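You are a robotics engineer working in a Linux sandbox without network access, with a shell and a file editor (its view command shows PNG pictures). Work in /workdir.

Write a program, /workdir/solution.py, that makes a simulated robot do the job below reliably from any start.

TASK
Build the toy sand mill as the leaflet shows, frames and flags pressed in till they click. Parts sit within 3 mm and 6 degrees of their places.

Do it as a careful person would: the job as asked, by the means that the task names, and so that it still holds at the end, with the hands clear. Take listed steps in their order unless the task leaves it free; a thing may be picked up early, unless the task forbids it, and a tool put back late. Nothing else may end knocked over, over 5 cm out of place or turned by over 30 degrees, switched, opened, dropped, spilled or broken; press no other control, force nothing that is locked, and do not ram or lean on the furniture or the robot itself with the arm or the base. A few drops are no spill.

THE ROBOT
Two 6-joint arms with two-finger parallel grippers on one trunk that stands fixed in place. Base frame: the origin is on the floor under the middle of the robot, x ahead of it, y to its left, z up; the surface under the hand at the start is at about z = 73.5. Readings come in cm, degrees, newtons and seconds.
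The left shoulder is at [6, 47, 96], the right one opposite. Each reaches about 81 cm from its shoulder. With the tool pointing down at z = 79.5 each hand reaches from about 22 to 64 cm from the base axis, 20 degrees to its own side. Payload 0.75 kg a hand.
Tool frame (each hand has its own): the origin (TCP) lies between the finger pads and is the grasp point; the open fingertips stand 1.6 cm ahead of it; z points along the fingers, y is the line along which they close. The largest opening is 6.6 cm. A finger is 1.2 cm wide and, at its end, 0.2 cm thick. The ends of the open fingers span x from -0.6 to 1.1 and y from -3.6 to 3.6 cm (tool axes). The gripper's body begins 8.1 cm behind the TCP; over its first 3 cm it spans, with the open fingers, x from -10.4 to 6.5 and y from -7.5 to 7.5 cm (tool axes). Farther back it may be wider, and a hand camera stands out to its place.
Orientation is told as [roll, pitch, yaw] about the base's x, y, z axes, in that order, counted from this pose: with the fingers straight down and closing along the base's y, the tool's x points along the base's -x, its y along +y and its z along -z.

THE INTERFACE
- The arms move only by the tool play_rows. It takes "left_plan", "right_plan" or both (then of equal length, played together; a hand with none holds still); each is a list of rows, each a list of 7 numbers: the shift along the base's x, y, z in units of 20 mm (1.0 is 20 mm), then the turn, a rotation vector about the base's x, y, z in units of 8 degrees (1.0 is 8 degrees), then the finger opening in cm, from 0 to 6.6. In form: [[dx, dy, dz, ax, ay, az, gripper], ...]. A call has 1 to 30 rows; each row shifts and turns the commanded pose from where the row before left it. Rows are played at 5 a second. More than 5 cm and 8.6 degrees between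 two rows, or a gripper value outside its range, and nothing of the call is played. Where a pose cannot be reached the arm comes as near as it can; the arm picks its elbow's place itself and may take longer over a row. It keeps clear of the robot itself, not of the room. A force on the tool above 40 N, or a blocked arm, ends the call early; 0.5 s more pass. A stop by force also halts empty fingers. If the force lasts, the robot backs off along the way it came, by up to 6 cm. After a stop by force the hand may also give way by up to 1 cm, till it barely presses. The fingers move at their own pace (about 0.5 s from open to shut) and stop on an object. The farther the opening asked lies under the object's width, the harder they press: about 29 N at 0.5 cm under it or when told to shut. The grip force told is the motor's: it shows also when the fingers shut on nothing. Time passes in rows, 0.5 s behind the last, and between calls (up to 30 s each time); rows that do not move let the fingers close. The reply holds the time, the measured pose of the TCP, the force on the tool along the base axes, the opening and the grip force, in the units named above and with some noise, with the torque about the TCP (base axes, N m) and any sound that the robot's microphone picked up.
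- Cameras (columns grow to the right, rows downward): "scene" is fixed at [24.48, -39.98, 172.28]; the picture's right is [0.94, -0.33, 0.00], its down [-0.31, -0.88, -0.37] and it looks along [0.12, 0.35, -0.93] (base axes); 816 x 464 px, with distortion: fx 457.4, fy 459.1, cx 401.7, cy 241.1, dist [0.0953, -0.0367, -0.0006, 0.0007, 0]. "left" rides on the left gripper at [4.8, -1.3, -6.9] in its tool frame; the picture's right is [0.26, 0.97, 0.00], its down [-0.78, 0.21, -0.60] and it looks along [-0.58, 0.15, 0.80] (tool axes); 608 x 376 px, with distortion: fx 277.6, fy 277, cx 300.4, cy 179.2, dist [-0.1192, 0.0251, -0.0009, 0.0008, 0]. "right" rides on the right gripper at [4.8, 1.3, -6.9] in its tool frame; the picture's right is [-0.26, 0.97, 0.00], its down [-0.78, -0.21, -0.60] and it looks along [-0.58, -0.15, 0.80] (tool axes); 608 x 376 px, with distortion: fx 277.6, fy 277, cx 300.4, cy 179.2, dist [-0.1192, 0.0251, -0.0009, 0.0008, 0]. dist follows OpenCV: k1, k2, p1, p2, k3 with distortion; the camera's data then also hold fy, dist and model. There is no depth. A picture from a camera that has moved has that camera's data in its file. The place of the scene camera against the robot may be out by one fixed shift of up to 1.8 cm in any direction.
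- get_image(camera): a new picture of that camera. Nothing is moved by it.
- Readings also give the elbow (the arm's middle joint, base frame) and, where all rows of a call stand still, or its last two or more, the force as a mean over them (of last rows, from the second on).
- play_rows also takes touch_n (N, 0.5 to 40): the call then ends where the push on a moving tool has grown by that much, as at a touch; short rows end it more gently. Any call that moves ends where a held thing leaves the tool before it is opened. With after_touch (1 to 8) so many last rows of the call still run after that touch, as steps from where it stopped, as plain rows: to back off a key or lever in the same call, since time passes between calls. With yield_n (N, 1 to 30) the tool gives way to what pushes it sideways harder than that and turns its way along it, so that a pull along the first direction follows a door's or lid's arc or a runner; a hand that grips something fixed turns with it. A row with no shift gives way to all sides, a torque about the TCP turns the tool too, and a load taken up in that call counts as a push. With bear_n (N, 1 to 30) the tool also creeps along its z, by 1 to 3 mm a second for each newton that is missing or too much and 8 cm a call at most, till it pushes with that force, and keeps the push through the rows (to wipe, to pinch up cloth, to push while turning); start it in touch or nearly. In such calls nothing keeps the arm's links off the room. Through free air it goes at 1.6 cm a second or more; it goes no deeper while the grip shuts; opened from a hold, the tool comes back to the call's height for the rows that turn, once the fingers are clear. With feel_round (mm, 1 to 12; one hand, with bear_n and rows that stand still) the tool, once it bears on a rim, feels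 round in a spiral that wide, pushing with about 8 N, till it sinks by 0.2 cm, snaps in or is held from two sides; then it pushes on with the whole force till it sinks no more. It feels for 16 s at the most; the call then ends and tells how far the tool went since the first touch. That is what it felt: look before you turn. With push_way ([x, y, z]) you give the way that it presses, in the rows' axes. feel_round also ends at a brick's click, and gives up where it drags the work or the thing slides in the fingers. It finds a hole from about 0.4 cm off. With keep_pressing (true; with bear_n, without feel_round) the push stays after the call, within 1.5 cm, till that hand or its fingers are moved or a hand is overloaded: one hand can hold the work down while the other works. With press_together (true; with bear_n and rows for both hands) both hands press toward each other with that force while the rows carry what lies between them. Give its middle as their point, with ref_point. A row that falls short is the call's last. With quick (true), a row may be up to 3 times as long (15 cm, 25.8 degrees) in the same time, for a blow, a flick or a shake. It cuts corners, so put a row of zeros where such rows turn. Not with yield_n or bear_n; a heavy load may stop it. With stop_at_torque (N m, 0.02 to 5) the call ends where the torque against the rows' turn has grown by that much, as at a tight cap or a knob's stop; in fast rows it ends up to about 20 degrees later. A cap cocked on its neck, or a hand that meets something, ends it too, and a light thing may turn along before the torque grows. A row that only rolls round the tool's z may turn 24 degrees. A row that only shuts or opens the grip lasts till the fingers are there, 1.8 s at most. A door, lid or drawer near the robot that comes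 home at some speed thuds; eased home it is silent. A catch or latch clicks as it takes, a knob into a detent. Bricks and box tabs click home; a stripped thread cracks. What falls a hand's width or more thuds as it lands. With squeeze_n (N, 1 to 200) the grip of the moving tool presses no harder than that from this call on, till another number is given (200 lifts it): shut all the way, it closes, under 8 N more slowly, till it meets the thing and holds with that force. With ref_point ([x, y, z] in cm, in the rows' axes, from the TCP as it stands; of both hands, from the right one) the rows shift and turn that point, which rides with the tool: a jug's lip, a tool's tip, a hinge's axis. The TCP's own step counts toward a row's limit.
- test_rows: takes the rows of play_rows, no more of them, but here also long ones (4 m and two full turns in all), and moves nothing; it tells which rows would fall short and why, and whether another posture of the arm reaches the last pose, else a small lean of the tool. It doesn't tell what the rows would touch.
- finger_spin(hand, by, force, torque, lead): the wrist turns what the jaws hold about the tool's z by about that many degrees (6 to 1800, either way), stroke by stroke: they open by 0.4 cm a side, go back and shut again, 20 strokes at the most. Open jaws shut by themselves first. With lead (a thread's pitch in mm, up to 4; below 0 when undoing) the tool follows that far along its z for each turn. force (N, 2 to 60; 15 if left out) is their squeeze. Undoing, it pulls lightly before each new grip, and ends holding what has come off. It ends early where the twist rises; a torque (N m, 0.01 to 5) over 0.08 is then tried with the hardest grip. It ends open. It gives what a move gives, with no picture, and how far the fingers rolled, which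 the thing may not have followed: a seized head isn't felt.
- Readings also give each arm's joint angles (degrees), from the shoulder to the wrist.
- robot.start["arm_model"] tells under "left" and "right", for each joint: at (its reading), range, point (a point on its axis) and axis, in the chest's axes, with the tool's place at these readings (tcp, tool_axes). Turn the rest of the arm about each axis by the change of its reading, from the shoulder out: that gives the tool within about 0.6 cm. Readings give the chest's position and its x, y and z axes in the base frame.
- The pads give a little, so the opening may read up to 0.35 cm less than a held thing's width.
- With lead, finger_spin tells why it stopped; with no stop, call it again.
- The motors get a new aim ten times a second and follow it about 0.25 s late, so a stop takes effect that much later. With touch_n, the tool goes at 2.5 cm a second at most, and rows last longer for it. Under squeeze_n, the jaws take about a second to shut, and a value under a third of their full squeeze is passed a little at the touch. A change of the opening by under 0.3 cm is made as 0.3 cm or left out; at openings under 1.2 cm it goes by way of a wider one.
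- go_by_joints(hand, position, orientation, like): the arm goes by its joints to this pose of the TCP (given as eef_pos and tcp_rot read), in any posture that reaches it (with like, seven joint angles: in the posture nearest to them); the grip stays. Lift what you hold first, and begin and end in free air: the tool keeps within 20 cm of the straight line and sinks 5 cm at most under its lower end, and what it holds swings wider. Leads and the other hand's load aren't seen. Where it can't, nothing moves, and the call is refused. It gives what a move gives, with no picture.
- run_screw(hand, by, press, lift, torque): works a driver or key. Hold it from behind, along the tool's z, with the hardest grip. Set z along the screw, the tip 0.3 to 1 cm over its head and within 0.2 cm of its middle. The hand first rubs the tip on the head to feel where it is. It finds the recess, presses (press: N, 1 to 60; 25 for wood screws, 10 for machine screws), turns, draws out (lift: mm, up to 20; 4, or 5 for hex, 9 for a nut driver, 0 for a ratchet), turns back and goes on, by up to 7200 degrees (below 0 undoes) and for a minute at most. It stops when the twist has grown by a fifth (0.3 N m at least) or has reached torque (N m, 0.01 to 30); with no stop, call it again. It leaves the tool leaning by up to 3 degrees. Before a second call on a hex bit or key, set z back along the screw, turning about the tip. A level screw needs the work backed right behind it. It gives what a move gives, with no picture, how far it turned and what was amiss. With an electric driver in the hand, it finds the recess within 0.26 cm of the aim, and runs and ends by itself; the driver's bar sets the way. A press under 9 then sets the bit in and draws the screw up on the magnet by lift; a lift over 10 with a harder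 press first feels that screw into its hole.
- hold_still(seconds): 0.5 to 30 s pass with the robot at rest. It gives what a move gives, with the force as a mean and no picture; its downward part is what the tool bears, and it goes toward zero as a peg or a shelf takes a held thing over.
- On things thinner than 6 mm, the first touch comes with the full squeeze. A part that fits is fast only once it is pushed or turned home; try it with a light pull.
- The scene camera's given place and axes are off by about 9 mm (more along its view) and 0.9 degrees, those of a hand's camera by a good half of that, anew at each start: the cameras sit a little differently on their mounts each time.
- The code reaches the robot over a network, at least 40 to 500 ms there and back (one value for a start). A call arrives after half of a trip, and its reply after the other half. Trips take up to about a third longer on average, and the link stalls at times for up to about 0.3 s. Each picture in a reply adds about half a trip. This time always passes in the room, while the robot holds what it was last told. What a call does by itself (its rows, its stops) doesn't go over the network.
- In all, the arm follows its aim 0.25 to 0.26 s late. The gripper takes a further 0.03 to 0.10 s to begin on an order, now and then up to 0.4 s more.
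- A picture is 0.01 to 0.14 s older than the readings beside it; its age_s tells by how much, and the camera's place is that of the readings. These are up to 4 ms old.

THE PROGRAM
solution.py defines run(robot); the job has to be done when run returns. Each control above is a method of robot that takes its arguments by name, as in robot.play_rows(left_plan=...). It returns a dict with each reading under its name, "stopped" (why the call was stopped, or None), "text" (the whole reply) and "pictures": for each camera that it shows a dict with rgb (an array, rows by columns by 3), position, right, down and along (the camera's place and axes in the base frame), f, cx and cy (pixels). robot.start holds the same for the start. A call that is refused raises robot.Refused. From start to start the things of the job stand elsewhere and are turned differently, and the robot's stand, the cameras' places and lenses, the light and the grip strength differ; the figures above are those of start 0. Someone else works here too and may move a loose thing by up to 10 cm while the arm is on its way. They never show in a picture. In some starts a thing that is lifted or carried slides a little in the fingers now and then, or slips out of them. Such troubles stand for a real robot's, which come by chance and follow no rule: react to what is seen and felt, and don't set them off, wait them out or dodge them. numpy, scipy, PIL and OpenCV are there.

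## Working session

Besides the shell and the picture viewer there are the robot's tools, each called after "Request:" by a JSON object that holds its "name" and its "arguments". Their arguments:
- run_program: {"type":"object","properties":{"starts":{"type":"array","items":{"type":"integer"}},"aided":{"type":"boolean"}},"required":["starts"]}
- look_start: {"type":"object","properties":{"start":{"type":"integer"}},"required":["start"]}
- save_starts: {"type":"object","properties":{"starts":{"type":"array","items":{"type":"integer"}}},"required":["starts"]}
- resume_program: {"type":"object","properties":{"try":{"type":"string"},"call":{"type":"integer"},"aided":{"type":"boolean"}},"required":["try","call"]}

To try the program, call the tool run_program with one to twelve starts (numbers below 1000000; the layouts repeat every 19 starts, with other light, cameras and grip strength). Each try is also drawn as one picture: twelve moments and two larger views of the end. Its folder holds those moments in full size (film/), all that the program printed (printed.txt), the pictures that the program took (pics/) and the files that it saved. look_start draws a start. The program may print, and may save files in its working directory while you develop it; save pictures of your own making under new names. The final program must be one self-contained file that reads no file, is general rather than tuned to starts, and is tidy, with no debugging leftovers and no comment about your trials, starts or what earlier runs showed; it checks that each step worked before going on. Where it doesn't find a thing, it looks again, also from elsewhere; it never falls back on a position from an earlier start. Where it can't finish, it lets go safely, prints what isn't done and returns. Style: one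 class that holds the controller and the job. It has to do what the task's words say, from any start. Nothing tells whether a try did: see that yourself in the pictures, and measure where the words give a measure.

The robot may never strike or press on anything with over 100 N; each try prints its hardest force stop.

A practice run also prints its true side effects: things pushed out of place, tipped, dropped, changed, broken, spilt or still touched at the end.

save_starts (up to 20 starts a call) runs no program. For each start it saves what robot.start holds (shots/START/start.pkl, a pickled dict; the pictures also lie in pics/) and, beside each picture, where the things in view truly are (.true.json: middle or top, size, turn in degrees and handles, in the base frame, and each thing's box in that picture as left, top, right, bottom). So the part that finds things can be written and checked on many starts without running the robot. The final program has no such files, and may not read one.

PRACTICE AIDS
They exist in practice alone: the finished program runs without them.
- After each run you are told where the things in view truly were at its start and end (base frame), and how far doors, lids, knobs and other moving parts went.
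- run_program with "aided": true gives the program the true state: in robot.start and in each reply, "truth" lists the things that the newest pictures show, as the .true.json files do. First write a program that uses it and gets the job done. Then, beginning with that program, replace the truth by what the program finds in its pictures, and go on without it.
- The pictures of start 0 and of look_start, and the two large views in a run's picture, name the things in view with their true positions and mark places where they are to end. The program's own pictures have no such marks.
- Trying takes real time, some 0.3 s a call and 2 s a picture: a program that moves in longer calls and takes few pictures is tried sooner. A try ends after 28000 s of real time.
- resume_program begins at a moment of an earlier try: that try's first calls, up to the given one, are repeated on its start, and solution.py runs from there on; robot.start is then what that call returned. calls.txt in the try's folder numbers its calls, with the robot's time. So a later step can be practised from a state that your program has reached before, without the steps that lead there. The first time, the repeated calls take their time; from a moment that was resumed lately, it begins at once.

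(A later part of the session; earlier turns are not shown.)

Request:
{"name": "run_program", "arguments": {"starts": [112,115,117,69,119,120,121,122,123,124,125,127], "aided": true}}

```text
start 112: the program ran to its end; ended at 1190 s after 754 calls; force stops 0; side effects: none; picture: runs/028_start112/film.png
truly, at the start (base frame, cm): blue mill basin middle [53.3, 4.5, 74.3], turned 23.0 degrees; pink catch cup middle [34.0, 28.2, 75.3], turned 170.0 degrees; large yellow wheel middle [34.6, -17.7, 78.1], turned -90.0 degrees; green mill deck middle [33.3, 39.0, 75.0], turned -131.0 degrees; small purple wheel middle [44.1, -17.7, 77.4], turned -90.0 degrees; white mill deck middle [43.0, 33.0, 75.0], turned -90.0 degrees; red mill funnel middle [35.4, -33.2, 76.9], turned -139.0 degrees; yellow mill sieve middle [45.0, -29.5, 75.7], turned -90.0 degrees; tall red frame middle [53.0, 37.2, 79.6], turned -90.0 degrees; tall red frame middle [53.0, 25.6, 79.6], turned -90.0 degrees; short orange frame middle [53.0, 31.4, 78.5], turned -90.0 degrees; short orange frame middle [53.0, 19.8, 78.5], turned -90.0 degrees; green flag middle [61.8, -22.4, 73.9], turned -145.0 degrees; green flag middle [55.2, -35.2, 74.3], turned -55.0 degrees; frame board middle [44.0, 28.5, 74.5], turned -90.0 degrees; wheel board middle [44.0, -22.5, 76.0], turned -90.0 degrees
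truly, at the end (base frame, cm): blue mill basin middle [35.1, 1.9, 74.3], turned -44.0 degrees; pink catch cup middle [35.1, 1.9, 74.8], turned 137.0 degrees; large yellow wheel middle [35.0, 1.9, 79.3], turned -44.0 degrees; green mill deck middle [35.1, 1.9, 83.7], turned 135.0 degrees; small purple wheel middle [35.0, 1.8, 87.2], turned -46.0 degrees; white mill deck middle [35.1, 1.8, 90.7], turned -46.0 degrees; red mill funnel middle [35.1, 1.8, 92.8], turned 138.0 degrees; yellow mill sieve middle [35.2, 1.7, 96.0], turned -64.0 degrees; tall red frame middle [32.1, 4.8, 79.1], turned -45.0 degrees; tall red frame middle [38.1, -1.1, 79.1], turned -45.0 degrees; short orange frame middle [38.0, -1.1, 87.2], turned 134.0 degrees; short orange frame middle [32.1, 4.8, 87.2], turned -45.0 degrees; green flag middle [38.7, -1.9, 94.7], turned -46.0 degrees; green flag middle [32.8, 4.1, 94.7], turned -46.0 degrees; frame board middle [44.0, 28.5, 74.5], turned -90.0 degrees; wheel board middle [44.0, -22.5, 76.0], turned -90.0 degrees
[754 t1190 cpu220] 5:DROP1; 6:DROP5; 8:DROP4; 10:miss

start 115: the program ran to its end; ended at 1217 s after 788 calls; force stops 0; side effects: none; picture: runs/028_start115/film.png
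truly, at the start (base frame, cm): blue mill basin middle [49.7, -7.0, 74.3], turned -28.0 degrees; pink catch cup middle [45.9, 7.3, 75.3], turned 28.0 degrees; large yellow wheel middle [40.3, -26.7, 78.1], turned -93.0 degrees; green mill deck middle [38.9, 18.4, 75.0], turned 139.0 degrees; small purple wheel middle [49.8, -27.2, 77.4], turned -93.0 degrees; white mill deck middle [50.5, 26.0, 75.0], turned -99.0 degrees; red mill funnel middle [40.6, -38.5, 77.2], turned -93.0 degrees; yellow mill sieve middle [59.1, -43.2, 75.7], turned 49.0 degrees; tall red frame middle [58.0, 27.2, 79.6], turned -90.0 degrees; tall red frame middle [58.0, 15.6, 79.6], turned -90.0 degrees; short orange frame middle [58.0, 21.4, 78.5], turned -90.0 degrees; short orange frame middle [58.0, 9.8, 78.5], turned -90.0 degrees; green flag middle [64.2, -31.4, 74.8], turned -176.0 degrees; green flag middle [48.1, -50.0, 73.9], turned -139.0 degrees; frame board middle [49.0, 18.5, 74.5], turned -90.0 degrees; wheel board middle [49.5, -32.0, 76.0], turned -93.0 degrees
truly, at the end (base frame, cm): blue mill basin middle [37.0, -5.2, 74.3], turned -45.0 degrees; pink catch cup middle [37.0, -5.1, 74.8], turned 14.0 degrees; large yellow wheel middle [37.0, -5.2, 79.3], turned -45.0 degrees; green mill deck middle [37.1, -5.2, 83.7], turned 135.0 degrees; small purple wheel middle [37.1, -5.2, 87.2], turned -45.0 degrees; white mill deck middle [37.1, -5.2, 90.7], turned -46.0 degrees; red mill funnel middle [37.1, -5.2, 92.8], turned -11.0 degrees; yellow mill sieve middle [37.0, -5.1, 96.0], turned 84.0 degrees; tall red frame middle [40.0, -8.2, 79.1], turned -45.0 degrees; tall red frame middle [34.1, -2.2, 79.1], turned -46.0 degrees; short orange frame middle [40.0, -8.1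, 87.2], turned -45.0 degrees; short orange frame middle [34.1, -2.2, 87.2], turned -46.0 degrees; green flag middle [34.9, -2.8, 94.7], turned -46.0 degrees; green flag middle [40.7, -8.9, 94.7], turned -46.0 degrees; wheel board middle [49.6, -32.0, 76.0], turned -93.0 degrees; frame board middle [49.0, 18.5, 74.5], turned -90.0 degrees
[788 t1217 cpu258] 2:red frame NOPLAN; 2:DROP4; 5:DROP3; 8:DROP3; 10:flag was not caught by fingers; 10:miss; 11:DROP5

start 117: the program ran to its end; ended at 763 s after 475 calls; force stops 0; side effects: none; picture: runs/028_start117/film.png
truly, at the start (base frame, cm): blue mill basin middle [47.7, 3.9, 74.3], turned 29.0 degrees; pink catch cup middle [31.2, 21.0, 75.3], turned -144.0 degrees; large yellow wheel middle [34.6, -17.7, 78.1], turned -90.0 degrees; green mill deck middle [33.4, 32.3, 75.0], turned -48.0 degrees; small purple wheel middle [44.1, -17.7, 77.4], turned -90.0 degrees; white mill deck middle [43.0, 33.0, 75.0], turned -90.0 degrees; red mill funnel middle [47.6, -38.1, 76.0], turned 115.0 degrees; yellow mill sieve middle [38.3, -34.6, 75.6], turned 122.0 degrees; tall red frame middle [53.0, 37.2, 79.6], turned -90.0 degrees; tall red frame middle [53.0, 25.6, 79.6], turned -90.0 degrees; short orange frame middle [53.0, 31.4, 78.5], turned -90.0 degrees; short orange frame middle [53.0, 19.8, 78.5], turned -90.0 degrees; green flag middle [54.8, -13.4, 74.7], turned -178.0 degrees; green flag middle [53.3, -29.9, 74.8], turned 108.0 degrees; frame board middle [44.0, 28.5, 74.5], turned -90.0 degrees; wheel board middle [44.0, -22.5, 76.0], turned -90.0 degrees
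truly, at the end (base frame, cm): blue mill basin middle [35.3, 0.9, 74.3], turned -45.0 degrees; pink catch cup middle [35.3, 0.9, 74.8], turned -143.0 degrees; large yellow wheel middle [35.3, 1.0, 79.3], turned -46.0 degrees; green mill deck middle [35.4, 1.0, 83.7], turned 135.0 degrees; small purple wheel middle [44.1, -17.7, 77.4], turned -90.0 degrees; white mill deck middle [42.9, 33.0, 75.0], turned -90.0 degrees; red mill funnel middle [47.6, -38.1, 76.0], turned 115.0 degrees; yellow mill sieve middle [38.3, -34.6, 75.6], turned 122.0 degrees; tall red frame middle [38.3, -2.1, 79.1], turned -45.0 degrees; tall red frame middle [32.4, 3.9, 79.1], turned -46.0 degrees; short orange frame middle [38.3, -2.0, 87.2], turned -45.0 degrees; short orange frame middle [53.6, 19.8, 79.0], turned -93.0 degrees; green flag middle [54.8, -13.4, 74.7], turned -178.0 degrees; green flag middle [53.3, -29.9, 74.8], turned 108.0 degrees; frame board middle [43.9, 28.5, 74.5], turned -90.0 degrees; wheel board middle [44.0, -22.5, 76.0], turned -90.0 degrees
Stopped: the orange frame did not get to its place.  Not in place: orange frame, purple wheel, white deck, flag, flag, funnel, sieve.
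[475 t762 cpu178] 1:DROP5; 4:DROP1; 4:left arm stopped short: stopped in row; 6:DROP3; 6:orange frame is in way of fingers; 6:orange frame is in way of fingers; 6:orange frame is in way of fingers; 6:orange frame is in way of fingers; 6:orange frame is in way of fingers; 6:orange frame is in way of fingers; 6:orange frame is in way of fingers; 6:orange frame is in way of fingers

start 69: the program ran to its end; ended at 1308 s after 818 calls; force stops 0; side effects: none; picture: runs/028_start69/film.png
truly, at the start (base frame, cm): blue mill basin middle [49.5, 1.1, 74.3], turned 177.0 degrees; pink catch cup middle [35.7, 15.9, 75.3], turned -18.0 degrees; large yellow wheel middle [29.6, -22.7, 78.1], turned -90.0 degrees; green mill deck middle [27.2, 29.3, 75.0], turned -83.0 degrees; small purple wheel middle [39.1, -22.7, 77.4], turned -90.0 degrees; white mill deck middle [37.2, 28.2, 75.0], turned -89.0 degrees; red mill funnel middle [36.8, -43.3, 76.0], turned -91.0 degrees; yellow mill sieve middle [40.0, -34.5, 75.7], turned -90.0 degrees; tall red frame middle [47.1, 32.7, 79.6], turned -89.0 degrees; tall red frame middle [47.4, 21.1, 79.6], turned -89.0 degrees; short orange frame middle [47.2, 26.9, 78.5], turned -89.0 degrees; short orange frame middle [47.5, 15.3, 78.5], turned -89.0 degrees; green flag middle [55.4, -39.2, 73.9], turned 175.0 degrees; green flag middle [44.0, -38.3, 74.6], turned -11.0 degrees; wheel board middle [39.0, -27.5, 76.0], turned -90.0 degrees; frame board middle [38.3, 23.8, 74.5], turned -89.0 degrees
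truly, at the end (base frame, cm): blue mill basin middle [35.5, -4.1, 74.3], turned -47.0 degrees; pink catch cup middle [35.4, -4.1, 74.8], turned -77.0 degrees; large yellow wheel middle [35.6, -4.2, 79.3], turned -47.0 degrees; green mill deck middle [35.6, -4.1, 83.7], turned -47.0 degrees; small purple wheel middle [35.7, -4.1, 87.2], turned -47.0 degrees; white mill deck middle [35.7, -4.1, 90.7], turned -46.0 degrees; red mill funnel middle [35.7, -4.0, 92.8], turned -9.0 degrees; yellow mill sieve middle [35.8, -4.1, 96.0], turned -2.0 degrees; tall red frame middle [38.4, -7.2, 79.1], turned -47.0 degrees; tall red frame middle [32.6, -1.0, 79.1], turned -47.0 degrees; short orange frame middle [38.5, -7.1, 87.2], turned -46.0 degrees; short orange frame middle [32.7, -1.0, 87.2], turned 134.0 degrees; green flag middle [33.4, -1.7, 94.7], turned -46.0 degrees; green flag middle [39.2, -7.8, 94.7], turned -47.0 degrees; wheel board middle [39.0, -27.5, 76.0], turned -90.0 degrees; frame board middle [38.3, 23.7, 74.5], turned -89.0 degrees
[818 t1308 cpu246] 1:DROP3; 4:DROP3; 6:DROP5; 12:DROP4

start 119: the program ran to its end; ended at 1310 s after 824 calls; force stops 0; side effects: none; picture: runs/028_start119/film.png
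truly, at the start (base frame, cm): blue mill basin middle [39.8, -10.7, 74.3], turned -77.0 degrees; pink catch cup middle [36.4, 4.9, 75.3], turned -131.0 degrees; large yellow wheel middle [29.2, -35.7, 78.1], turned -90.0 degrees; green mill deck middle [26.3, 19.1, 75.0], turned -94.0 degrees; small purple wheel middle [38.7, -35.6, 77.4], turned -90.0 degrees; white mill deck middle [35.3, 18.5, 75.0], turned -94.0 degrees; red mill funnel middle [30.3, -47.5, 77.2], turned -90.0 degrees; yellow mill sieve middle [40.2, -53.2, 75.4], turned -133.0 degrees; tall red frame middle [45.6, 21.9, 79.6], turned -94.0 degrees; tall red frame middle [44.7, 10.3, 79.6], turned -94.0 degrees; short orange frame middle [45.1, 16.1, 78.5], turned -94.0 degrees; short orange frame middle [44.3, 4.6, 78.5], turned -94.0 degrees; green flag middle [52.6, -46.0, 74.6], turned 7.0 degrees; green flag middle [49.9, -51.1, 74.6], turned 3.0 degrees; wheel board middle [38.7, -40.4, 76.0], turned -90.0 degrees; frame board middle [35.9, 13.9, 74.5], turned -94.0 degrees
truly, at the end (base frame, cm): blue mill basin middle [35.1, -9.2, 74.3], turned -45.0 degrees; pink catch cup middle [35.0, -9.3, 74.8], turned -103.0 degrees; large yellow wheel middle [35.1, -9.3, 79.3], turned -45.0 degrees; green mill deck middle [35.1, -9.2, 83.7], turned 135.0 degrees; small purple wheel middle [35.1, -9.1, 87.2], turned -44.0 degrees; white mill deck middle [35.1, -9.1, 90.7], turned -44.0 degrees; red mill funnel middle [35.1, -9.1, 92.8], turned -12.0 degrees; yellow mill sieve middle [35.1, -9.1, 96.0], turned 27.0 degrees; tall red frame middle [32.1, -6.3, 79.1], turned 135.0 degrees; tall red frame middle [38.1, -12.2, 79.1], turned -44.0 degrees; short orange frame middle [38.1, -12.1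, 87.2], turned 135.0 degrees; short orange frame middle [32.1, -6.2, 87.2], turned -44.0 degrees; green flag middle [38.8, -12.7, 94.7], turned -44.0 degrees; green flag middle [32.7, -6.9, 94.7], turned -45.0 degrees; wheel board middle [38.8, -40.4, 76.0], turned -89.0 degrees; frame board middle [36.0, 13.9, 74.5], turned -94.0 degrees
[824 t1310 cpu249] 0:basin was not caught by fingers; 2:DROP5; 5:DROP4; 8:DROP5; 11:DROP1

start 120: the program ran to its end; ended at 1306 s after 713 calls; force stops 0; side effects: none; picture: runs/028_start120/film.png
truly, at the start (base frame, cm): blue mill basin middle [42.0, -1.7, 74.3], turned 64.0 degrees; pink catch cup middle [33.7, 14.3, 75.3], turned 150.0 degrees; large yellow wheel middle [29.6, -22.7, 78.1], turned -90.0 degrees; green mill deck middle [47.6, 40.5, 74.6], turned 88.0 degrees; small purple wheel middle [39.1, -22.7, 77.4], turned -90.0 degrees; white mill deck middle [35.9, 31.6, 75.0], turned -47.0 degrees; red mill funnel middle [31.8, -40.7, 76.0], turned 93.0 degrees; yellow mill sieve middle [42.3, -43.9, 74.8], turned -122.0 degrees; tall red frame middle [48.0, 32.2, 79.6], turned -90.0 degrees; tall red frame middle [48.0, 20.6, 79.6], turned -90.0 degrees; short orange frame middle [48.0, 26.4, 78.5], turned -90.0 degrees; short orange frame middle [48.0, 14.8, 78.5], turned -90.0 degrees; green flag middle [61.6, -30.8, 73.9], turned -88.0 degrees; green flag middle [42.9, -32.2, 74.8], turned -108.0 degrees; frame board middle [39.0, 23.5, 74.5], turned -90.0 degrees; wheel board middle [39.0, -27.5, 76.0], turned -90.0 degrees
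truly, at the end (base frame, cm): blue mill basin middle [35.1, -4.2, 74.3], turned -46.0 degrees; pink catch cup middle [35.1, -4.3, 74.8], turned -175.0 degrees; large yellow wheel middle [35.1, -4.3, 79.3], turned -46.0 degrees; green mill deck middle [35.1, -4.2, 83.7], turned -46.0 degrees; small purple wheel middle [35.1, -4.3, 87.2], turned -46.0 degrees; white mill deck middle [35.1, -4.3, 90.7], turned 135.0 degrees; red mill funnel middle [35.0, -4.3, 92.8], turned 162.0 degrees; yellow mill sieve middle [35.0, -4.3, 96.0], turned -29.0 degrees; tall red frame middle [38.0, -7.2, 79.1], turned -46.0 degrees; tall red frame middle [32.2, -1.1, 79.1], turned -46.0 degrees; short orange frame middle [32.2, -1.2, 87.2], turned 134.0 degrees; short orange frame middle [38.0, -7.2, 87.2], turned -46.0 degrees; green flag middle [38.7, -8.0, 94.7], turned -46.0 degrees; green flag middle [32.8, -2.0, 94.7], turned -46.0 degrees; wheel board middle [39.0, -27.5, 76.0], turned -90.0 degrees; frame board middle [39.0, 23.5, 74.5], turned -90.0 degrees
[713 t1306 cpu216] 5:DROP5; 6:DROP0; 8:DROP1

start 121: the program ran to its end; ended at 1359 s after 1018 calls; force stops 0; side effects: none; picture: runs/028_start121/film.png
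truly, at the start (base frame, cm): blue mill basin middle [45.9, -11.5, 74.3], turned 34.0 degrees; pink catch cup middle [39.8, 12.3, 75.3], turned -69.0 degrees; large yellow wheel middle [29.6, -32.7, 78.1], turned -90.0 degrees; green mill deck middle [27.7, 23.7, 75.0], turned 98.0 degrees; small purple wheel middle [39.1, -32.7, 77.4], turned -90.0 degrees; white mill deck middle [41.1, 30.4, 74.1], turned -21.0 degrees; red mill funnel middle [30.3, -48.5, 76.9], turned -26.0 degrees; yellow mill sieve middle [46.3, -50.6, 75.4], turned -17.0 degrees; tall red frame middle [48.0, 22.2, 79.6], turned -90.0 degrees; tall red frame middle [48.0, 10.6, 79.6], turned -90.0 degrees; short orange frame middle [48.0, 16.4, 78.5], turned -90.0 degrees; short orange frame middle [48.0, 4.8, 78.5], turned -90.0 degrees; green flag middle [55.7, -38.8, 73.9], turned 5.0 degrees; green flag middle [42.7, -43.2, 74.8], turned 3.0 degrees; wheel board middle [39.0, -37.5, 76.0], turned -90.0 degrees; frame board middle [39.0, 13.5, 74.5], turned -90.0 degrees
truly, at the end (base frame, cm): blue mill basin middle [35.2, -9.7, 74.3], turned -46.0 degrees; pink catch cup middle [35.2, -9.8, 74.8], turned -131.0 degrees; large yellow wheel middle [35.2, -9.8, 79.3], turned -47.0 degrees; green mill deck middle [35.2, -9.8, 83.7], turned -46.0 degrees; small purple wheel middle [35.2, -9.9, 87.2], turned -46.0 degrees; white mill deck middle [35.2, -9.7, 90.7], turned -46.0 degrees; red mill funnel middle [35.2, -9.7, 92.8], turned -57.0 degrees; yellow mill sieve middle [35.2, -9.8, 96.0], turned 6.0 degrees; tall red frame middle [38.1, -12.8, 79.1], turned 134.0 degrees; tall red frame middle [32.2, -6.7, 79.1], turned -46.0 degrees; short orange frame middle [32.2, -6.7,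 87.2], turned -46.0 degrees; short orange frame middle [38.1, -12.8, 87.2], turned -46.0 degrees; green flag middle [33.0, -7.4, 94.7], turned -46.0 degrees; green flag middle [38.8, -13.4, 94.7], turned -46.0 degrees; wheel board middle [39.0, -37.5, 76.0], turned -90.0 degrees; frame board middle [39.3, 13.3, 74.5], turned -90.0 degrees
[1018 t1359 cpu237] 1:DROP4; 1:miss; 1:miss; 1:miss; 1:miss; 1:miss; 1:miss; 1:miss; 1:red frame does not go in; 1:miss; 1:miss; 4:DROP2; 6:DROP5; 6:orange frame is in way of fingers; 10:miss; 10:miss; 10:miss; 10:miss; 12:DROP3

start 122: the program ran to its end; ended at 1153 s after 791 calls; force stops 0; side effects: none; picture: runs/028_start122/film.png
truly, at the start (base frame, cm): blue mill basin middle [52.0, -0.1, 74.3], turned 91.0 degrees; pink catch cup middle [39.0, 14.7, 75.3], turned 6.0 degrees; large yellow wheel middle [39.6, -22.7, 78.1], turned -90.0 degrees; green mill deck middle [37.9, 39.2, 74.7], turned -95.0 degrees; small purple wheel middle [49.1, -22.7, 77.4], turned -90.0 degrees; white mill deck middle [45.6, 27.5, 75.0], turned -169.0 degrees; red mill funnel middle [40.5, -34.5, 77.2], turned -90.0 degrees; yellow mill sieve middle [54.8, -43.5, 74.8], turned 1.0 degrees; tall red frame middle [57.9, 33.0, 79.6], turned -92.0 degrees; tall red frame middle [57.5, 21.5, 79.6], turned -92.0 degrees; short orange frame middle [57.7, 27.3, 78.5], turned -92.0 degrees; short orange frame middle [57.3, 15.7, 78.5], turned -92.0 degrees; green flag middle [61.9, -18.8, 74.4], turned 75.0 degrees; green flag middle [41.0, -41.7, 73.9], turned -101.0 degrees; wheel board middle [49.0, -27.5, 76.0], turned -90.0 degrees
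truly, at the end (base frame, cm): blue mill basin middle [36.7, -4.0, 74.3], turned -45.0 degrees; pink catch cup middle [36.6, -4.1, 74.8], turned -27.0 degrees; large yellow wheel middle [36.7, -4.1, 79.3], turned -45.0 degrees; green mill deck middle [36.6, -4.0, 83.7], turned 135.0 degrees; small purple wheel middle [36.7, -4.0, 87.2], turned -45.0 degrees; white mill deck middle [36.7, -4.0, 90.7], turned 135.0 degrees; red mill funnel middle [36.8, -4.0, 92.8], turned -161.0 degrees; yellow mill sieve middle [36.6, -4.0, 96.0], turned 107.0 degrees; tall red frame middle [33.7, -1.1, 79.1], turned 135.0 degrees; tall red frame middle [39.6, -7.0, 79.1], turned -45.0 degrees; short orange frame middle [39.6, -7.0, 87.2], turned -45.0 degrees; short orange frame middle [33.7, -1.1, 87.2], turned -46.0 degrees; green flag middle [34.5, -1.7, 94.7], turned -46.0 degrees; green flag middle [40.4, -7.7, 94.7], turned -46.0 degrees; wheel board middle [49.0, -27.5, 76.0], turned -90.0 degrees; frame board middle [48.7, 24.7, 74.5], turned -92.0 degrees
[791 t1153 cpu250] 1:DROP5; 2:DROP1; 8:DROP2; 8:left arm stopped short: stopped in row; 10:flag sits in fingers so that it canno

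start 123: the program ran to its end; ended at 1460 s after 846 calls; force stops 0; side effects: none; picture: runs/028_start123/film.png
truly, at the start (base frame, cm): blue mill basin middle [54.7, -6.7, 74.3], turned 151.0 degrees; pink catch cup middle [31.8, 8.0, 75.3], turned 138.0 degrees; large yellow wheel middle [34.6, -27.7, 78.1], turned -90.0 degrees; green mill deck middle [33.1, 25.5, 75.0], turned 83.0 degrees; small purple wheel middle [44.1, -27.7, 77.4], turned -90.0 degrees; white mill deck middle [47.9, 35.1, 74.6], turned -81.0 degrees; red mill funnel middle [59.4, -37.2, 75.9], turned -149.0 degrees; yellow mill sieve middle [45.0, -45.0, 75.5], turned -74.0 degrees; tall red frame middle [53.0, 27.2, 79.6], turned -90.0 degrees; tall red frame middle [53.0, 15.6, 79.6], turned -90.0 degrees; short orange frame middle [53.0, 21.4, 78.5], turned -90.0 degrees; short orange frame middle [53.0, 9.8, 78.5], turned -90.0 degrees; green flag middle [57.8, -32.3, 74.5], turned 167.0 degrees; green flag middle [37.6, -48.4, 74.2], turned -112.0 degrees; frame board middle [44.0, 18.5, 74.5], turned -90.0 degrees; wheel board middle [44.0, -32.5, 76.0], turned -90.0 degrees
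truly, at the end (base frame, cm): blue mill basin middle [35.0, -5.8, 74.3], turned -46.0 degrees; pink catch cup middle [35.0, -5.9, 74.8], turned 139.0 degrees; large yellow wheel middle [35.0, -5.8, 79.3], turned -46.0 degrees; green mill deck middle [35.0, -5.7, 83.7], turned 134.0 degrees; small purple wheel middle [34.9, -5.6, 87.2], turned -46.0 degrees; white mill deck middle [35.0, -5.8, 90.7], turned 134.0 degrees; red mill funnel middle [35.0, -5.8, 92.8], turned -15.0 degrees; yellow mill sieve middle [34.9, -5.8, 96.0], turned 137.0 degrees; tall red frame middle [37.9, -8.8, 79.1], turned -46.0 degrees; tall red frame middle [32.0, -2.8, 79.1], turned -46.0 degrees; short orange frame middle [37.9, -8.7, 87.2], turned 134.0 degrees; short orange frame middle [32.0, -2.7, 87.2], turned -46.0 degrees; green flag middle [38.6, -9.5, 94.7], turned -46.0 degrees; green flag middle [32.8, -3.4, 94.7], turned -46.0 degrees; wheel board middle [43.9, -32.5, 76.0], turned -90.0 degrees; frame board middle [44.0, 18.5, 74.5], turned -90.0 degrees
[846 t1460 cpu331] 2:DROP4; 5:DROP0; 8:DROP1; 9:flag sits in fingers so that it cannot; 10:flag is no longer where it was; 10:flag looks different each time; 10:flag looks different each time; 10:flag looks different each time; 10:flag looks different each time; 10:miss; 11:DROP1

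start 124: the program ran to its end; ended at 1271 s after 871 calls; force stops 0; side effects: none; picture: runs/028_start124/film.png
truly, at the start (base frame, cm): blue mill basin middle [41.3, 5.4, 74.3], turned 19.0 degrees; pink catch cup middle [39.4, 28.1, 75.3], turned -16.0 degrees; large yellow wheel middle [30.0, -17.7, 78.1], turned -90.0 degrees; green mill deck middle [31.2, 43.1, 74.6], turned 19.0 degrees; small purple wheel middle [39.5, -17.7, 77.4], turned -90.0 degrees; white mill deck middle [47.6, 45.6, 74.1], turned 171.0 degrees; red mill funnel middle [37.6, -32.5, 76.9], turned -94.0 degrees; yellow mill sieve middle [47.8, -39.0, 74.8], turned -99.0 degrees; tall red frame middle [47.2, 36.9, 79.6], turned -91.0 degrees; tall red frame middle [47.0, 25.4, 79.6], turned -91.0 degrees; short orange frame middle [47.1, 31.1, 78.5], turned -91.0 degrees; short orange frame middle [46.8, 19.6, 78.5], turned -91.0 degrees; green flag middle [54.4, -28.8, 74.4], turned 117.0 degrees; green flag middle [34.7, -26.9, 74.8], turned 37.0 degrees; frame board middle [38.0, 28.5, 74.5], turned -91.0 degrees; wheel board middle [39.5, -22.5, 76.0], turned -90.0 degrees
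truly, at the end (base frame, cm): blue mill basin middle [35.1, 1.1, 74.3], turned -45.0 degrees; pink catch cup middle [35.1, 1.2, 74.8], turned -32.0 degrees; large yellow wheel middle [35.1, 1.1, 79.3], turned -45.0 degrees; green mill deck middle [35.1, 1.2, 83.7], turned -45.0 degrees; small purple wheel middle [35.2, 1.1, 87.2], turned -46.0 degrees; white mill deck middle [35.1, 1.1, 90.7], turned 135.0 degrees; red mill funnel middle [35.2, 1.1, 92.8], turned 171.0 degrees; yellow mill sieve middle [35.2, 1.0, 96.0], turned 35.0 degrees; tall red frame middle [38.0, -1.8, 79.1], turned -45.0 degrees; tall red frame middle [32.1, 4.1, 79.1], turned -45.0 degrees; short orange frame middle [38.0, -1.8, 87.2], turned 135.0 degrees; short orange frame middle [32.1, 4.2, 87.2], turned 135.0 degrees; green flag middle [38.8, -2.6, 94.7], turned -45.0 degrees; green flag middle [32.9, 3.4, 94.7], turned -46.0 degrees; frame board middle [38.1, 28.4, 74.5], turned -91.0 degrees; wheel board middle [39.5, -22.5, 76.0], turned -90.0 degrees
[871 t1271 cpu253] 5:DROP4; 6:DROP4; 8:white deck is no longer where it was; 8:DROP5; 10:miss; 10:miss; 10:miss; 10:miss

start 125: the program ran to its end; ended at 1082 s after 759 calls; force stops 0; side effects: none; picture: runs/028_start125/film.png
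truly, at the start (base frame, cm): blue mill basin middle [54.2, 5.7, 74.3], turned -84.0 degrees; pink catch cup middle [45.5, 24.9, 75.3], turned 92.0 degrees; large yellow wheel middle [34.6, -17.7, 78.1], turned -90.0 degrees; green mill deck middle [33.5, 33.6, 75.0], turned -92.0 degrees; small purple wheel middle [44.1, -17.7, 77.4], turned -90.0 degrees; white mill deck middle [42.4, 40.8, 74.9], turned 110.0 degrees; red mill funnel middle [39.7, -31.4, 76.9], turned -95.0 degrees; yellow mill sieve middle [53.0, -38.6, 74.8], turned -74.0 degrees; tall red frame middle [52.7, 37.1, 79.6], turned -92.0 degrees; tall red frame middle [52.3, 25.5, 79.6], turned -92.0 degrees; short orange frame middle [52.5, 31.3, 78.5], turned -92.0 degrees; short orange frame middle [52.0, 19.7, 78.5], turned -92.0 degrees; green flag middle [57.6, -25.7, 74.8], turned -6.0 degrees; green flag middle [46.6, -30.6, 74.8], turned 5.0 degrees; wheel board middle [44.0, -22.5, 76.0], turned -90.0 degrees; frame board middle [43.4, 28.7, 74.5], turned -92.0 degrees
truly, at the end (base frame, cm): blue mill basin middle [35.5, 1.3, 74.3], turned -43.0 degrees; pink catch cup middle [35.6, 1.3, 74.8], turned 74.0 degrees; large yellow wheel middle [35.5, 1.3, 79.3], turned -43.0 degrees; green mill deck middle [35.5, 1.3, 83.7], turned -42.0 degrees; small purple wheel middle [35.4, 1.4, 87.2], turned -42.0 degrees; white mill deck middle [35.5, 1.3, 90.7], turned 137.0 degrees; red mill funnel middle [35.4, 1.3, 92.8], turned 170.0 degrees; yellow mill sieve middle [35.4, 1.3, 96.0], turned 73.0 degrees; tall red frame middle [38.6, -1.5, 79.1], turned 138.0 degrees; tall red frame middle [32.5, 4.2, 79.1], turned -43.0 degrees; short orange frame middle [38.6, -1.5, 87.2], turned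 -42.0 degrees; short orange frame middle [32.4, 4.1, 87.2], turned -43.0 degrees; green flag middle [33.1, 3.5, 94.7], turned -44.0 degrees; green flag middle [39.3, -2.2, 94.7], turned -43.0 degrees; frame board middle [43.3, 28.7, 74.5], turned -92.0 degrees; wheel board middle [43.9, -22.6, 76.0], turned -90.0 degrees
[759 t1082 cpu243] 1:DROP5; 4:DROP3; 6:DROP2; 12:DROP1

start 127: the program ran to its end; ended at 1071 s after 706 calls; force stops 0; side effects: none; picture: runs/028_start127/film.png
truly, at the start (base frame, cm): blue mill basin middle [51.9, 4.2, 74.3], turned -86.0 degrees; pink catch cup middle [30.5, 23.0, 75.3], turned 47.0 degrees; large yellow wheel middle [34.6, -17.7, 78.1], turned -90.0 degrees; green mill deck middle [32.4, 39.3, 75.0], turned -80.0 degrees; small purple wheel middle [44.1, -17.7, 77.4], turned -90.0 degrees; white mill deck middle [43.4, 29.1, 75.0], turned -17.0 degrees; red mill funnel middle [53.2, -37.5, 76.0], turned 33.0 degrees; yellow mill sieve middle [38.3, -38.8, 74.8], turned 116.0 degrees; tall red frame middle [53.0, 37.2, 79.6], turned -90.0 degrees; tall red frame middle [53.0, 25.6, 79.6], turned -90.0 degrees; short orange frame middle [53.0, 31.4, 78.5], turned -90.0 degrees; short orange frame middle [53.0, 19.8, 78.5], turned -90.0 degrees; green flag middle [58.7, -14.4, 74.5], turned 114.0 degrees; green flag middle [42.6, -28.0, 74.8], turned -41.0 degrees; frame board middle [44.0, 28.5, 74.5], turned -90.0 degrees; wheel board middle [44.0, -22.5, 76.0], turned -90.0 degrees
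truly, at the end (base frame, cm): blue mill basin middle [36.0, 0.8, 74.3], turned -47.0 degrees; pink catch cup middle [36.1, 0.8, 74.8], turned 58.0 degrees; large yellow wheel middle [36.1, 0.8, 79.3], turned -47.0 degrees; green mill deck middle [36.0, 0.9, 83.7], turned -47.0 degrees; small purple wheel middle [35.9, 1.0, 87.2], turned -46.0 degrees; white mill deck middle [36.1, 0.9, 90.7], turned 133.0 degrees; red mill funnel middle [55.4, -39.8, 75.4], turned 39.0 degrees; yellow mill sieve middle [38.3, -38.8, 74.8], turned 116.0 degrees; tall red frame middle [38.9, -2.3, 79.1], turned -47.0 degrees; tall red frame middle [33.2, 3.8, 79.1], turned 133.0 degrees; short orange frame middle [38.9, -2.2, 87.2], turned 134.0 degrees; short orange frame middle [33.2, 3.9, 87.2], turned -47.0 degrees; green flag middle [33.9, 3.3, 94.7], turned -47.0 degrees; green flag middle [39.6, -2.9, 94.7], turned -47.0 degrees; frame board middle [44.1, 28.4, 74.5], turned -90.0 degrees; wheel board middle [44.2, -22.4, 76.0], turned -90.0 degrees
Stopped: the funnel did not get to its place.  Not in place: funnel, sieve.
[706 t1071 cpu242] 0:basin is no longer where it was; 0:miss; 2:DROP0; 5:DROP1; 8:DROP2; 10:miss; 11:DROP5; 11:funnel NOPLAN; 11:funnel NOPLAN; 11:funnel NOPLAN; 11:funnel NOPLAN; 11:funnel NOPLAN; 11:funnel NOPLAN; 11:funnel NOPLAN; 11:funnel NOPLAN
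```

```bash
cd /workdir; mkdir -p tmp/src_v10 && cp src/* tmp/src_v10/; cat tmp/fl.sh; W=190 tmp/fl.sh 028_start117 6 7 'plan|MISHAP|nudge|fit|search' | tail -n +14 | head -50
```

```text
#!/bin/bash
# fl.sh RUN fromstep tostep pattern
sed -n "/^STEP $2 /,/^STEP $3 /p" /workdir/runs/$1/log.txt | grep -E "${4:-^ plan|MISHAP|placed|STEP|lower}" | sed 's/; the commanded pose.*//; s/ basin \[.*//; s/  */ /g' | cut -c1-${W:-190}
 fit#72 orange frame s0.81 n101 [-0.33 0.02 0.47 0.09 5.22 0.27] | views [0.81]
 plan [371 t581 cpu140] orange frame [53.36 19.54 78.9 ] left [54.1 19.4 81. ] yaw-86 tilt15 roll-18 w 4.4 direct
 fit#73 orange frame s0.96 n110 [ 0.16 -0.05 0. -0.2 0.03 -0.19] | views [0.96]
 fit#74 orange frame s0.97 n113 [ 0.16 -0.05 -0. -0.21 0.01 -0.17] | views [0.97]
 fit#75 orange frame s0.86 n244 [-0.21 0.02 0.11 0.1 0.16 -0.15] | views [0.99 0.77]
 nudge [ 0.09 0.13 -0.02 -0.14 -0.38 0.35]
 nudge [-0.86 -0.25 -0.89 0.3 1.06 0. ]
MISHAP [378 t592 cpu141] the orange frame is in the way of the fingers
 search orange frame ('m0.58 d0.11', array([53.33, 19.59, 78.49]), 16)
 fit#76 orange frame s0.90 n105 [-0.15 -0.03 0.26 0.42 3.17 0.07] | views [0.9]
 fit#77 orange frame s0.88 n105 [-0.15 -0.03 0.28 0.49 3.08 0.1 ] | views [0.88]
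 plan [385 t602 cpu145] orange frame [53.56 19.77 78.94] left [54.3 19.7 81.1] yaw-88 tilt20 roll-19 w 4.4 direct
 fit#78 orange frame s0.96 n109 [ 0.05 -0.06 -0.04 0.37 0.24 -0.03] | views [0.96]
 fit#79 orange frame s0.95 n107 [ 0.05 -0.06 -0.03 0.33 0.21 -0.04] | views [0.95]
 fit#80 orange frame s0.84 n267 [-0.15 -0.02 0.12 0.06 0.15 -0.21] | views [0.96 0.78]
 nudge [-0.13 0.09 -0.09 0.23 -0.05 0.06]
 nudge [-0.72 -0.03 -1.01 0.62 1.34 0.08]
MISHAP [392 t615 cpu146] the orange frame is in the way of the fingers
 search orange frame ('m0.77 d0.33', array([53.54, 19.78, 78.84]), 18)
 fit#81 orange frame s0.89 n108 [-0.05 0.02 0.25 -0.01 0.93 -0.03] | views [0.89]
 fit#82 orange frame s0.89 n104 [-0.05 0.02 0.27 -0.03 0.85 -0.02] | views [0.89]
 plan [398 t625 cpu150] orange frame [53.46 19.53 79.09] left [54.2 19.4 81.2] yaw-91 tilt20 roll-18 w 4.4 direct
 fit#83 orange frame s0.82 n98 [-0.16 0.13 0.17 0.85 2.13 -1.01] | views [0.82]
 fit#84 orange frame s0.85 n99 [-0.11 0.1 0.14 0.67 1.83 -0.92] | views [0.85]
 fit#85 orange frame s0.84 n257 [ 0.02 -0.17 -0.1 -0.38 -0.81 0.68] | views [0.94 0.78]
 nudge [-0.13 0.01 -0.15 -0. 0.23 0.06]
 nudge [-0.72 -0.06 -1. 0.36 1.6 -0.12]
MISHAP [405 t636 cpu151] the orange frame is in the way of the fingers
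 search orange frame ('m0.77 d0.32', array([53.56, 19.84, 78.84]), 18)
 fit#86 orange frame s0.93 n111 [-0.12 -0.02 -0.02 0.26 1.01 -0.14] | views [0.93]
 fit#87 orange frame s0.94 n115 [-0.11 -0.03 -0.02 0.22 0.95 -0.1 ] | views [0.94]
 plan [411 t648 cpu155] orange frame [53.29 19.52 78.96] left [54. 19.4 81.1] yaw-91 tilt20 roll-19 w 4.4 direct
 fit#88 orange frame s0.96 n110 [ 0.15 -0.06 -0.07 -0.06 0.03 0.07] | views [0.96]
 fit#89 orange frame s0.96 n110 [ 0.15 -0.06 -0.07 -0.06 0.03 0.08] | views [0.96]
 fit#90 orange frame s0.85 n270 [-0.2 -0.01 0.14 -0.03 0.09 -0.24] | views [1. 0.77]
 nudge [-0.04 0.06 0.01 -0.13 -0.16 0.07]
 nudge [-0.76 -0.02 -0.94 0.24 1.21 -0.01]
MISHAP [418 t659 cpu156] the orange frame is in the way of the fingers
 search orange frame ('m0.57 d0.11', array([53.25, 19.75, 78.51]), 17)
 fit#91 orange frame s0.91 n107 [ 0.06 0.01 0.39 0.29 2.02 -0.05] | views [0.91]
 fit#92 orange frame s0.91 n107 [ 0.06 0. 0.4 0.3 1.95 -0.04] | views [0.91]
 plan [426 t670 cpu159] orange frame [53.57 19.72 78.95] left [54.3 19.7 81.1] yaw-92 tilt25 roll-19 w 4.4 direct
 fit#93 orange frame s0.97 n113 [ 0.07 -0.05 -0.07 0.32 0.27 -0.04] | views [0.97]
 fit#94 orange frame s0.97 n113 [ 0.07 -0.05 -0.07 0.32 0.27 -0.04] | views [0.97]
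 fit#95 orange frame s0.81 n261 [-0.2 -0.07 0.16 -0.16 0.12 -0.34] | views [0.96 0.73]
 nudge [ 0.03 -0.04 -0.01 -0.11 -0.4 -0.13]
 nudge [-0.78 -0.05 -0.99 0.52 1.34 -0.05]
MISHAP [433 t684 cpu161] the orange frame is in the way of the fingers
 search orange frame ('m0.78 d0.26', array([53.54, 19.79, 78.88]), 18)
 fit#96 orange frame s0.87 n105 [ 0.01 -0.03 0.1 0.07 0.57 -0.07] | views [0.87]
```

```bash
cd /workdir && W=190 tmp/fl.sh 028_start123 10 11 'plan|MISHAP|search|placed|picked' | head -50; echo; W=190 tmp/fl.sh 028_start115 2 3 'plan|MISHAP|search|placed|picked|fit' | head -14; echo; W=190 tmp/fl.sh 028_start127 11 12 'plan|MISHAP|search|placed|picked' | head -12
```

```text
 plan [586 t946 cpu196] flag [ 36.77 -47.79 74.95] right [ 38. -47.4 75.7] yaw-113 tilt-24 roll0 w 0.6 via [10. 4.2 2.1] [ -0. -0. -135.]
 plan [588 t960 cpu203] flag [ 38.57 -48.28 75.38] right [ 38. -47.2 75.6] yaw-112 tilt-26 roll-0 w 0.6 via [10. 4.2 2.1] [ 0. 0. 180.]
 plan [590 t968 cpu204] flag [ 38.08 -46.69 77.61] right [ 38. -46.3 81.9] yaw-113 tilt18 roll3 w 0.2 direct
MISHAP [594 t974 cpu206] the flag is no longer where it was
 search flag ('m0.75 d0.12', array([ 36.76, -47.64, 75.17]), 73)
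 plan [600 t989 cpu215] flag [ 38.6 -48.34 75.22] right [ 38. -47.2 75.6] yaw-111 tilt-25 roll-0 w 0.6 via [10. 4.2 2.1] [ 0. 0. 180.]
 plan [602 t997 cpu216] flag [ 39.09 -44.02 77.58] right [ 39.1 -43.3 81.9] yaw67 tilt-1 roll-4 w 0.2 direct
 plan [604 t1003 cpu223] flag [ 36.8 -47.61 75. ] right [ 38. -47.2 75.6] yaw-111 tilt-26 roll-0 w 0.6 via [10. 4.2 2.1] [ -0. -0. -135.]
MISHAP [606 t1014 cpu224] the flag looks different each time
 search flag ('m0.76 d0.12', array([ 36.75, -47.65, 75.2 ]), 73)
 plan [612 t1026 cpu234] flag [ 36.77 -47.51 74.92] right [ 38. -47.1 75.7] yaw-112 tilt-24 roll-0 w 0.6 via [10. 4.2 2.1] [ -0. -0. -135.]
 plan [614 t1038 cpu241] flag [ 38.61 -48.34 75.31] right [ 38. -47.2 75.6] yaw-112 tilt-26 roll0 w 0.6 via [10. 4.2 2.1] [ 0. 0. 180.]
 plan [616 t1046 cpu242] flag [ 39.03 -44.2 77.54] right [ 39.1 -43.4 81.8] yaw67 tilt-2 roll-4 w 0.2 direct
MISHAP [618 t1052 cpu244] the flag looks different each time
 search flag ('m0.74 d0.11', array([ 36.78, -47.66, 75.21]), 73)
 plan [624 t1064 cpu254] flag [ 36.93 -47.72 74.95] right [ 38.1 -47.3 75.5] yaw-109 tilt-28 roll-0 w 0.6 via [10. 4.2 2.1] [ -0. -0. -135.]
 plan [626 t1074 cpu261] flag [ 38.58 -48.29 75.36] right [ 38. -47.2 75.6] yaw-112 tilt-26 roll-0 w 0.6 via [10. 4.2 2.1] [ 0. 0. 180.]
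 plan [628 t1082 cpu262] flag [ 39.02 -44.26 77.54] right [ 39.1 -43.4 81.8] yaw67 tilt-2 roll-4 w 0.2 direct
MISHAP [630 t1088 cpu263] the flag looks different each time
 search flag ('m0.73 d0.15', array([ 36.8 , -47.64, 75.18]), 73)
 plan [636 t1103 cpu274] flag [ 38.61 -48.28 75.31] right [ 38. -47.2 75.6] yaw-111 tilt-26 roll-0 w 0.6 via [10. 4.2 2.1] [ 0. 0. 180.]
 plan [638 t1112 cpu275] flag [ 39.02 -44.2 77.53] right [ 39.1 -43.3 81.8] yaw66 tilt-2 roll-4 w 0.2 direct
 plan [640 t1118 cpu282] flag [ 36.8 -47.64 74.95] right [ 38. -47.2 75.6] yaw-111 tilt-26 roll0 w 0.6 via [10. 4.2 2.1] [ -0. -0. -135.]
MISHAP [642 t1129 cpu283] the flag looks different each time
 search flag ('m0.72 d0.12', array([ 36.79, -47.62, 75.18]), 73)
 plan [648 t1141 cpu293] flag [ 36.82 -47.49 74.91] right [ 38. -47.1 75.7] yaw-112 tilt-24 roll0 w 0.6 via [10. 4.2 2.1] [ -0. -0. -135.]
 picked [661 t1168 cpu295] w 0.48 m0.80 [ 0.23 -0.01 0.03 0.72 0.69 0.32]
 placed [686 t1200 cpu296] flag [0.15 0.56] [10.01 4.3 2.24] [ 0.1 0.5 -135.4] TRUE [ 5.09 -0.05 21.2 ] y0 t0 [30.38 -2.23 5.4 ] y-11 t0
 plan [686 t1200 cpu297] flag [ 53.39 -28.81 79.16] right [ 53. -29.2 83.5] yaw44 tilt21 roll-0 w 0.2 direct
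 plan [689 t1209 cpu298] flag [ 54.51 -28.92 78.81] right [ 54.8 -29.3 83.1] yaw122 tilt20 roll1 w 0.2 direct
 picked [702 t1228 cpu299] w 0.09 m1.03 [-0.1 0.01 -0.29 0.12 2.69 1.88]
 placed [725 t1262 cpu302] flag [0.05 0.32] [-4.2 0.03 17.87] [-0.7 0.1 -0.6] TRUE [ 5.16 0.02 21.2 ] y0 t0 [-3.25 0.08 21.2 ] y-1 t0

 search red frame ('m0.63 d0.38', array([60.83, 14.87, 78.15]), 70)
MISHAP [128 t207 cpu99] the red frame cannot be taken to its place from where it seems to lie
 search red frame ('m0.46 d0.36', array([58.9 , 15.23, 79.4 ]), 0)
 fit#19 red frame s0.77 n133 [ 0.02 0.07 -0.21 0.59 0.18 -0.49] | views [0.77]
 fit#20 red frame s0.75 n133 [ 0.01 0.15 -0.22 1.24 0.29 -0.72] | views [0.75]
 plan [135 t220 cpu103] red frame [58.59 14.99 79.41] left [58.6 14.9 82.8] yaw-91 tilt24 roll-0 w 4.4 direct
 fit#21 red frame s0.66 n87 [ 0.58 -0.22 -0.33 -1.62 -2.2 -6.04] | views [0.66]
 fit#22 red frame s0.63 n88 [ 0.07 -0.04 -0.08 -0.78 -0.2 0.51] | views [0.63]
 fit#23 red frame s0.74 n245 [-0.12 0.02 0.04 0.09 0.03 -0.4 ] | views [0.6 0.85]
 fit#24 red frame held s0.95 n175 [ 0.01 0.04 -0.07 0.04 -0.19 0.07] | views [0.95]
 picked [148 t238 cpu104] w 4.29 m1.19 [ 0.04 -0.03 -0.01 0.29 -0.27 -0.12]
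MISHAP [152 t246 cpu104] DROP4
 search red frame ('m0.40 d0.23', array([58.88, 15.21, 79.33]), 1)
 fit#25 red frame s0.75 n103 [-0.09 -0.17 0.07 -0.02 -0.7 0.07] | views [0.75]

 plan [637 t918 cpu192] funnel [ 53.46 -37.35 75.92] right [ 53.8 -37.7 78.6] yaw-45 tilt-12 roll0 w 5.8 direct
 picked [650 t940 cpu193] w 5.57 m1.27 [-0.08 0.01 0.04 -0.01 -0.6 -0. ]
MISHAP [654 t948 cpu194] DROP5
 search funnel ('m0.90 d0.66', array([ 55.57, -39.67, 75.15]), 61)
MISHAP [662 t965 cpu199] the funnel cannot be taken to its place from where it seems to lie
 search funnel ('m0.91 d0.62', array([ 55.53, -39.72, 75.24]), 62)
MISHAP [668 t978 cpu205] the funnel cannot be taken to its place from where it seems to lie
 search funnel ('m0.90 d0.62', array([ 55.51, -39.72, 75.24]), 62)
MISHAP [674 t991 cpu211] the funnel cannot be taken to its place from where it seems to lie
 search funnel ('m0.91 d0.62', array([ 55.58, -39.72, 75.2 ]), 62)
MISHAP [680 t1006 cpu217] the funnel cannot be taken to its place from where it seems to lie
 search funnel ('m0.91 d0.63', array([ 55.51, -39.69, 75.22]), 61)
```

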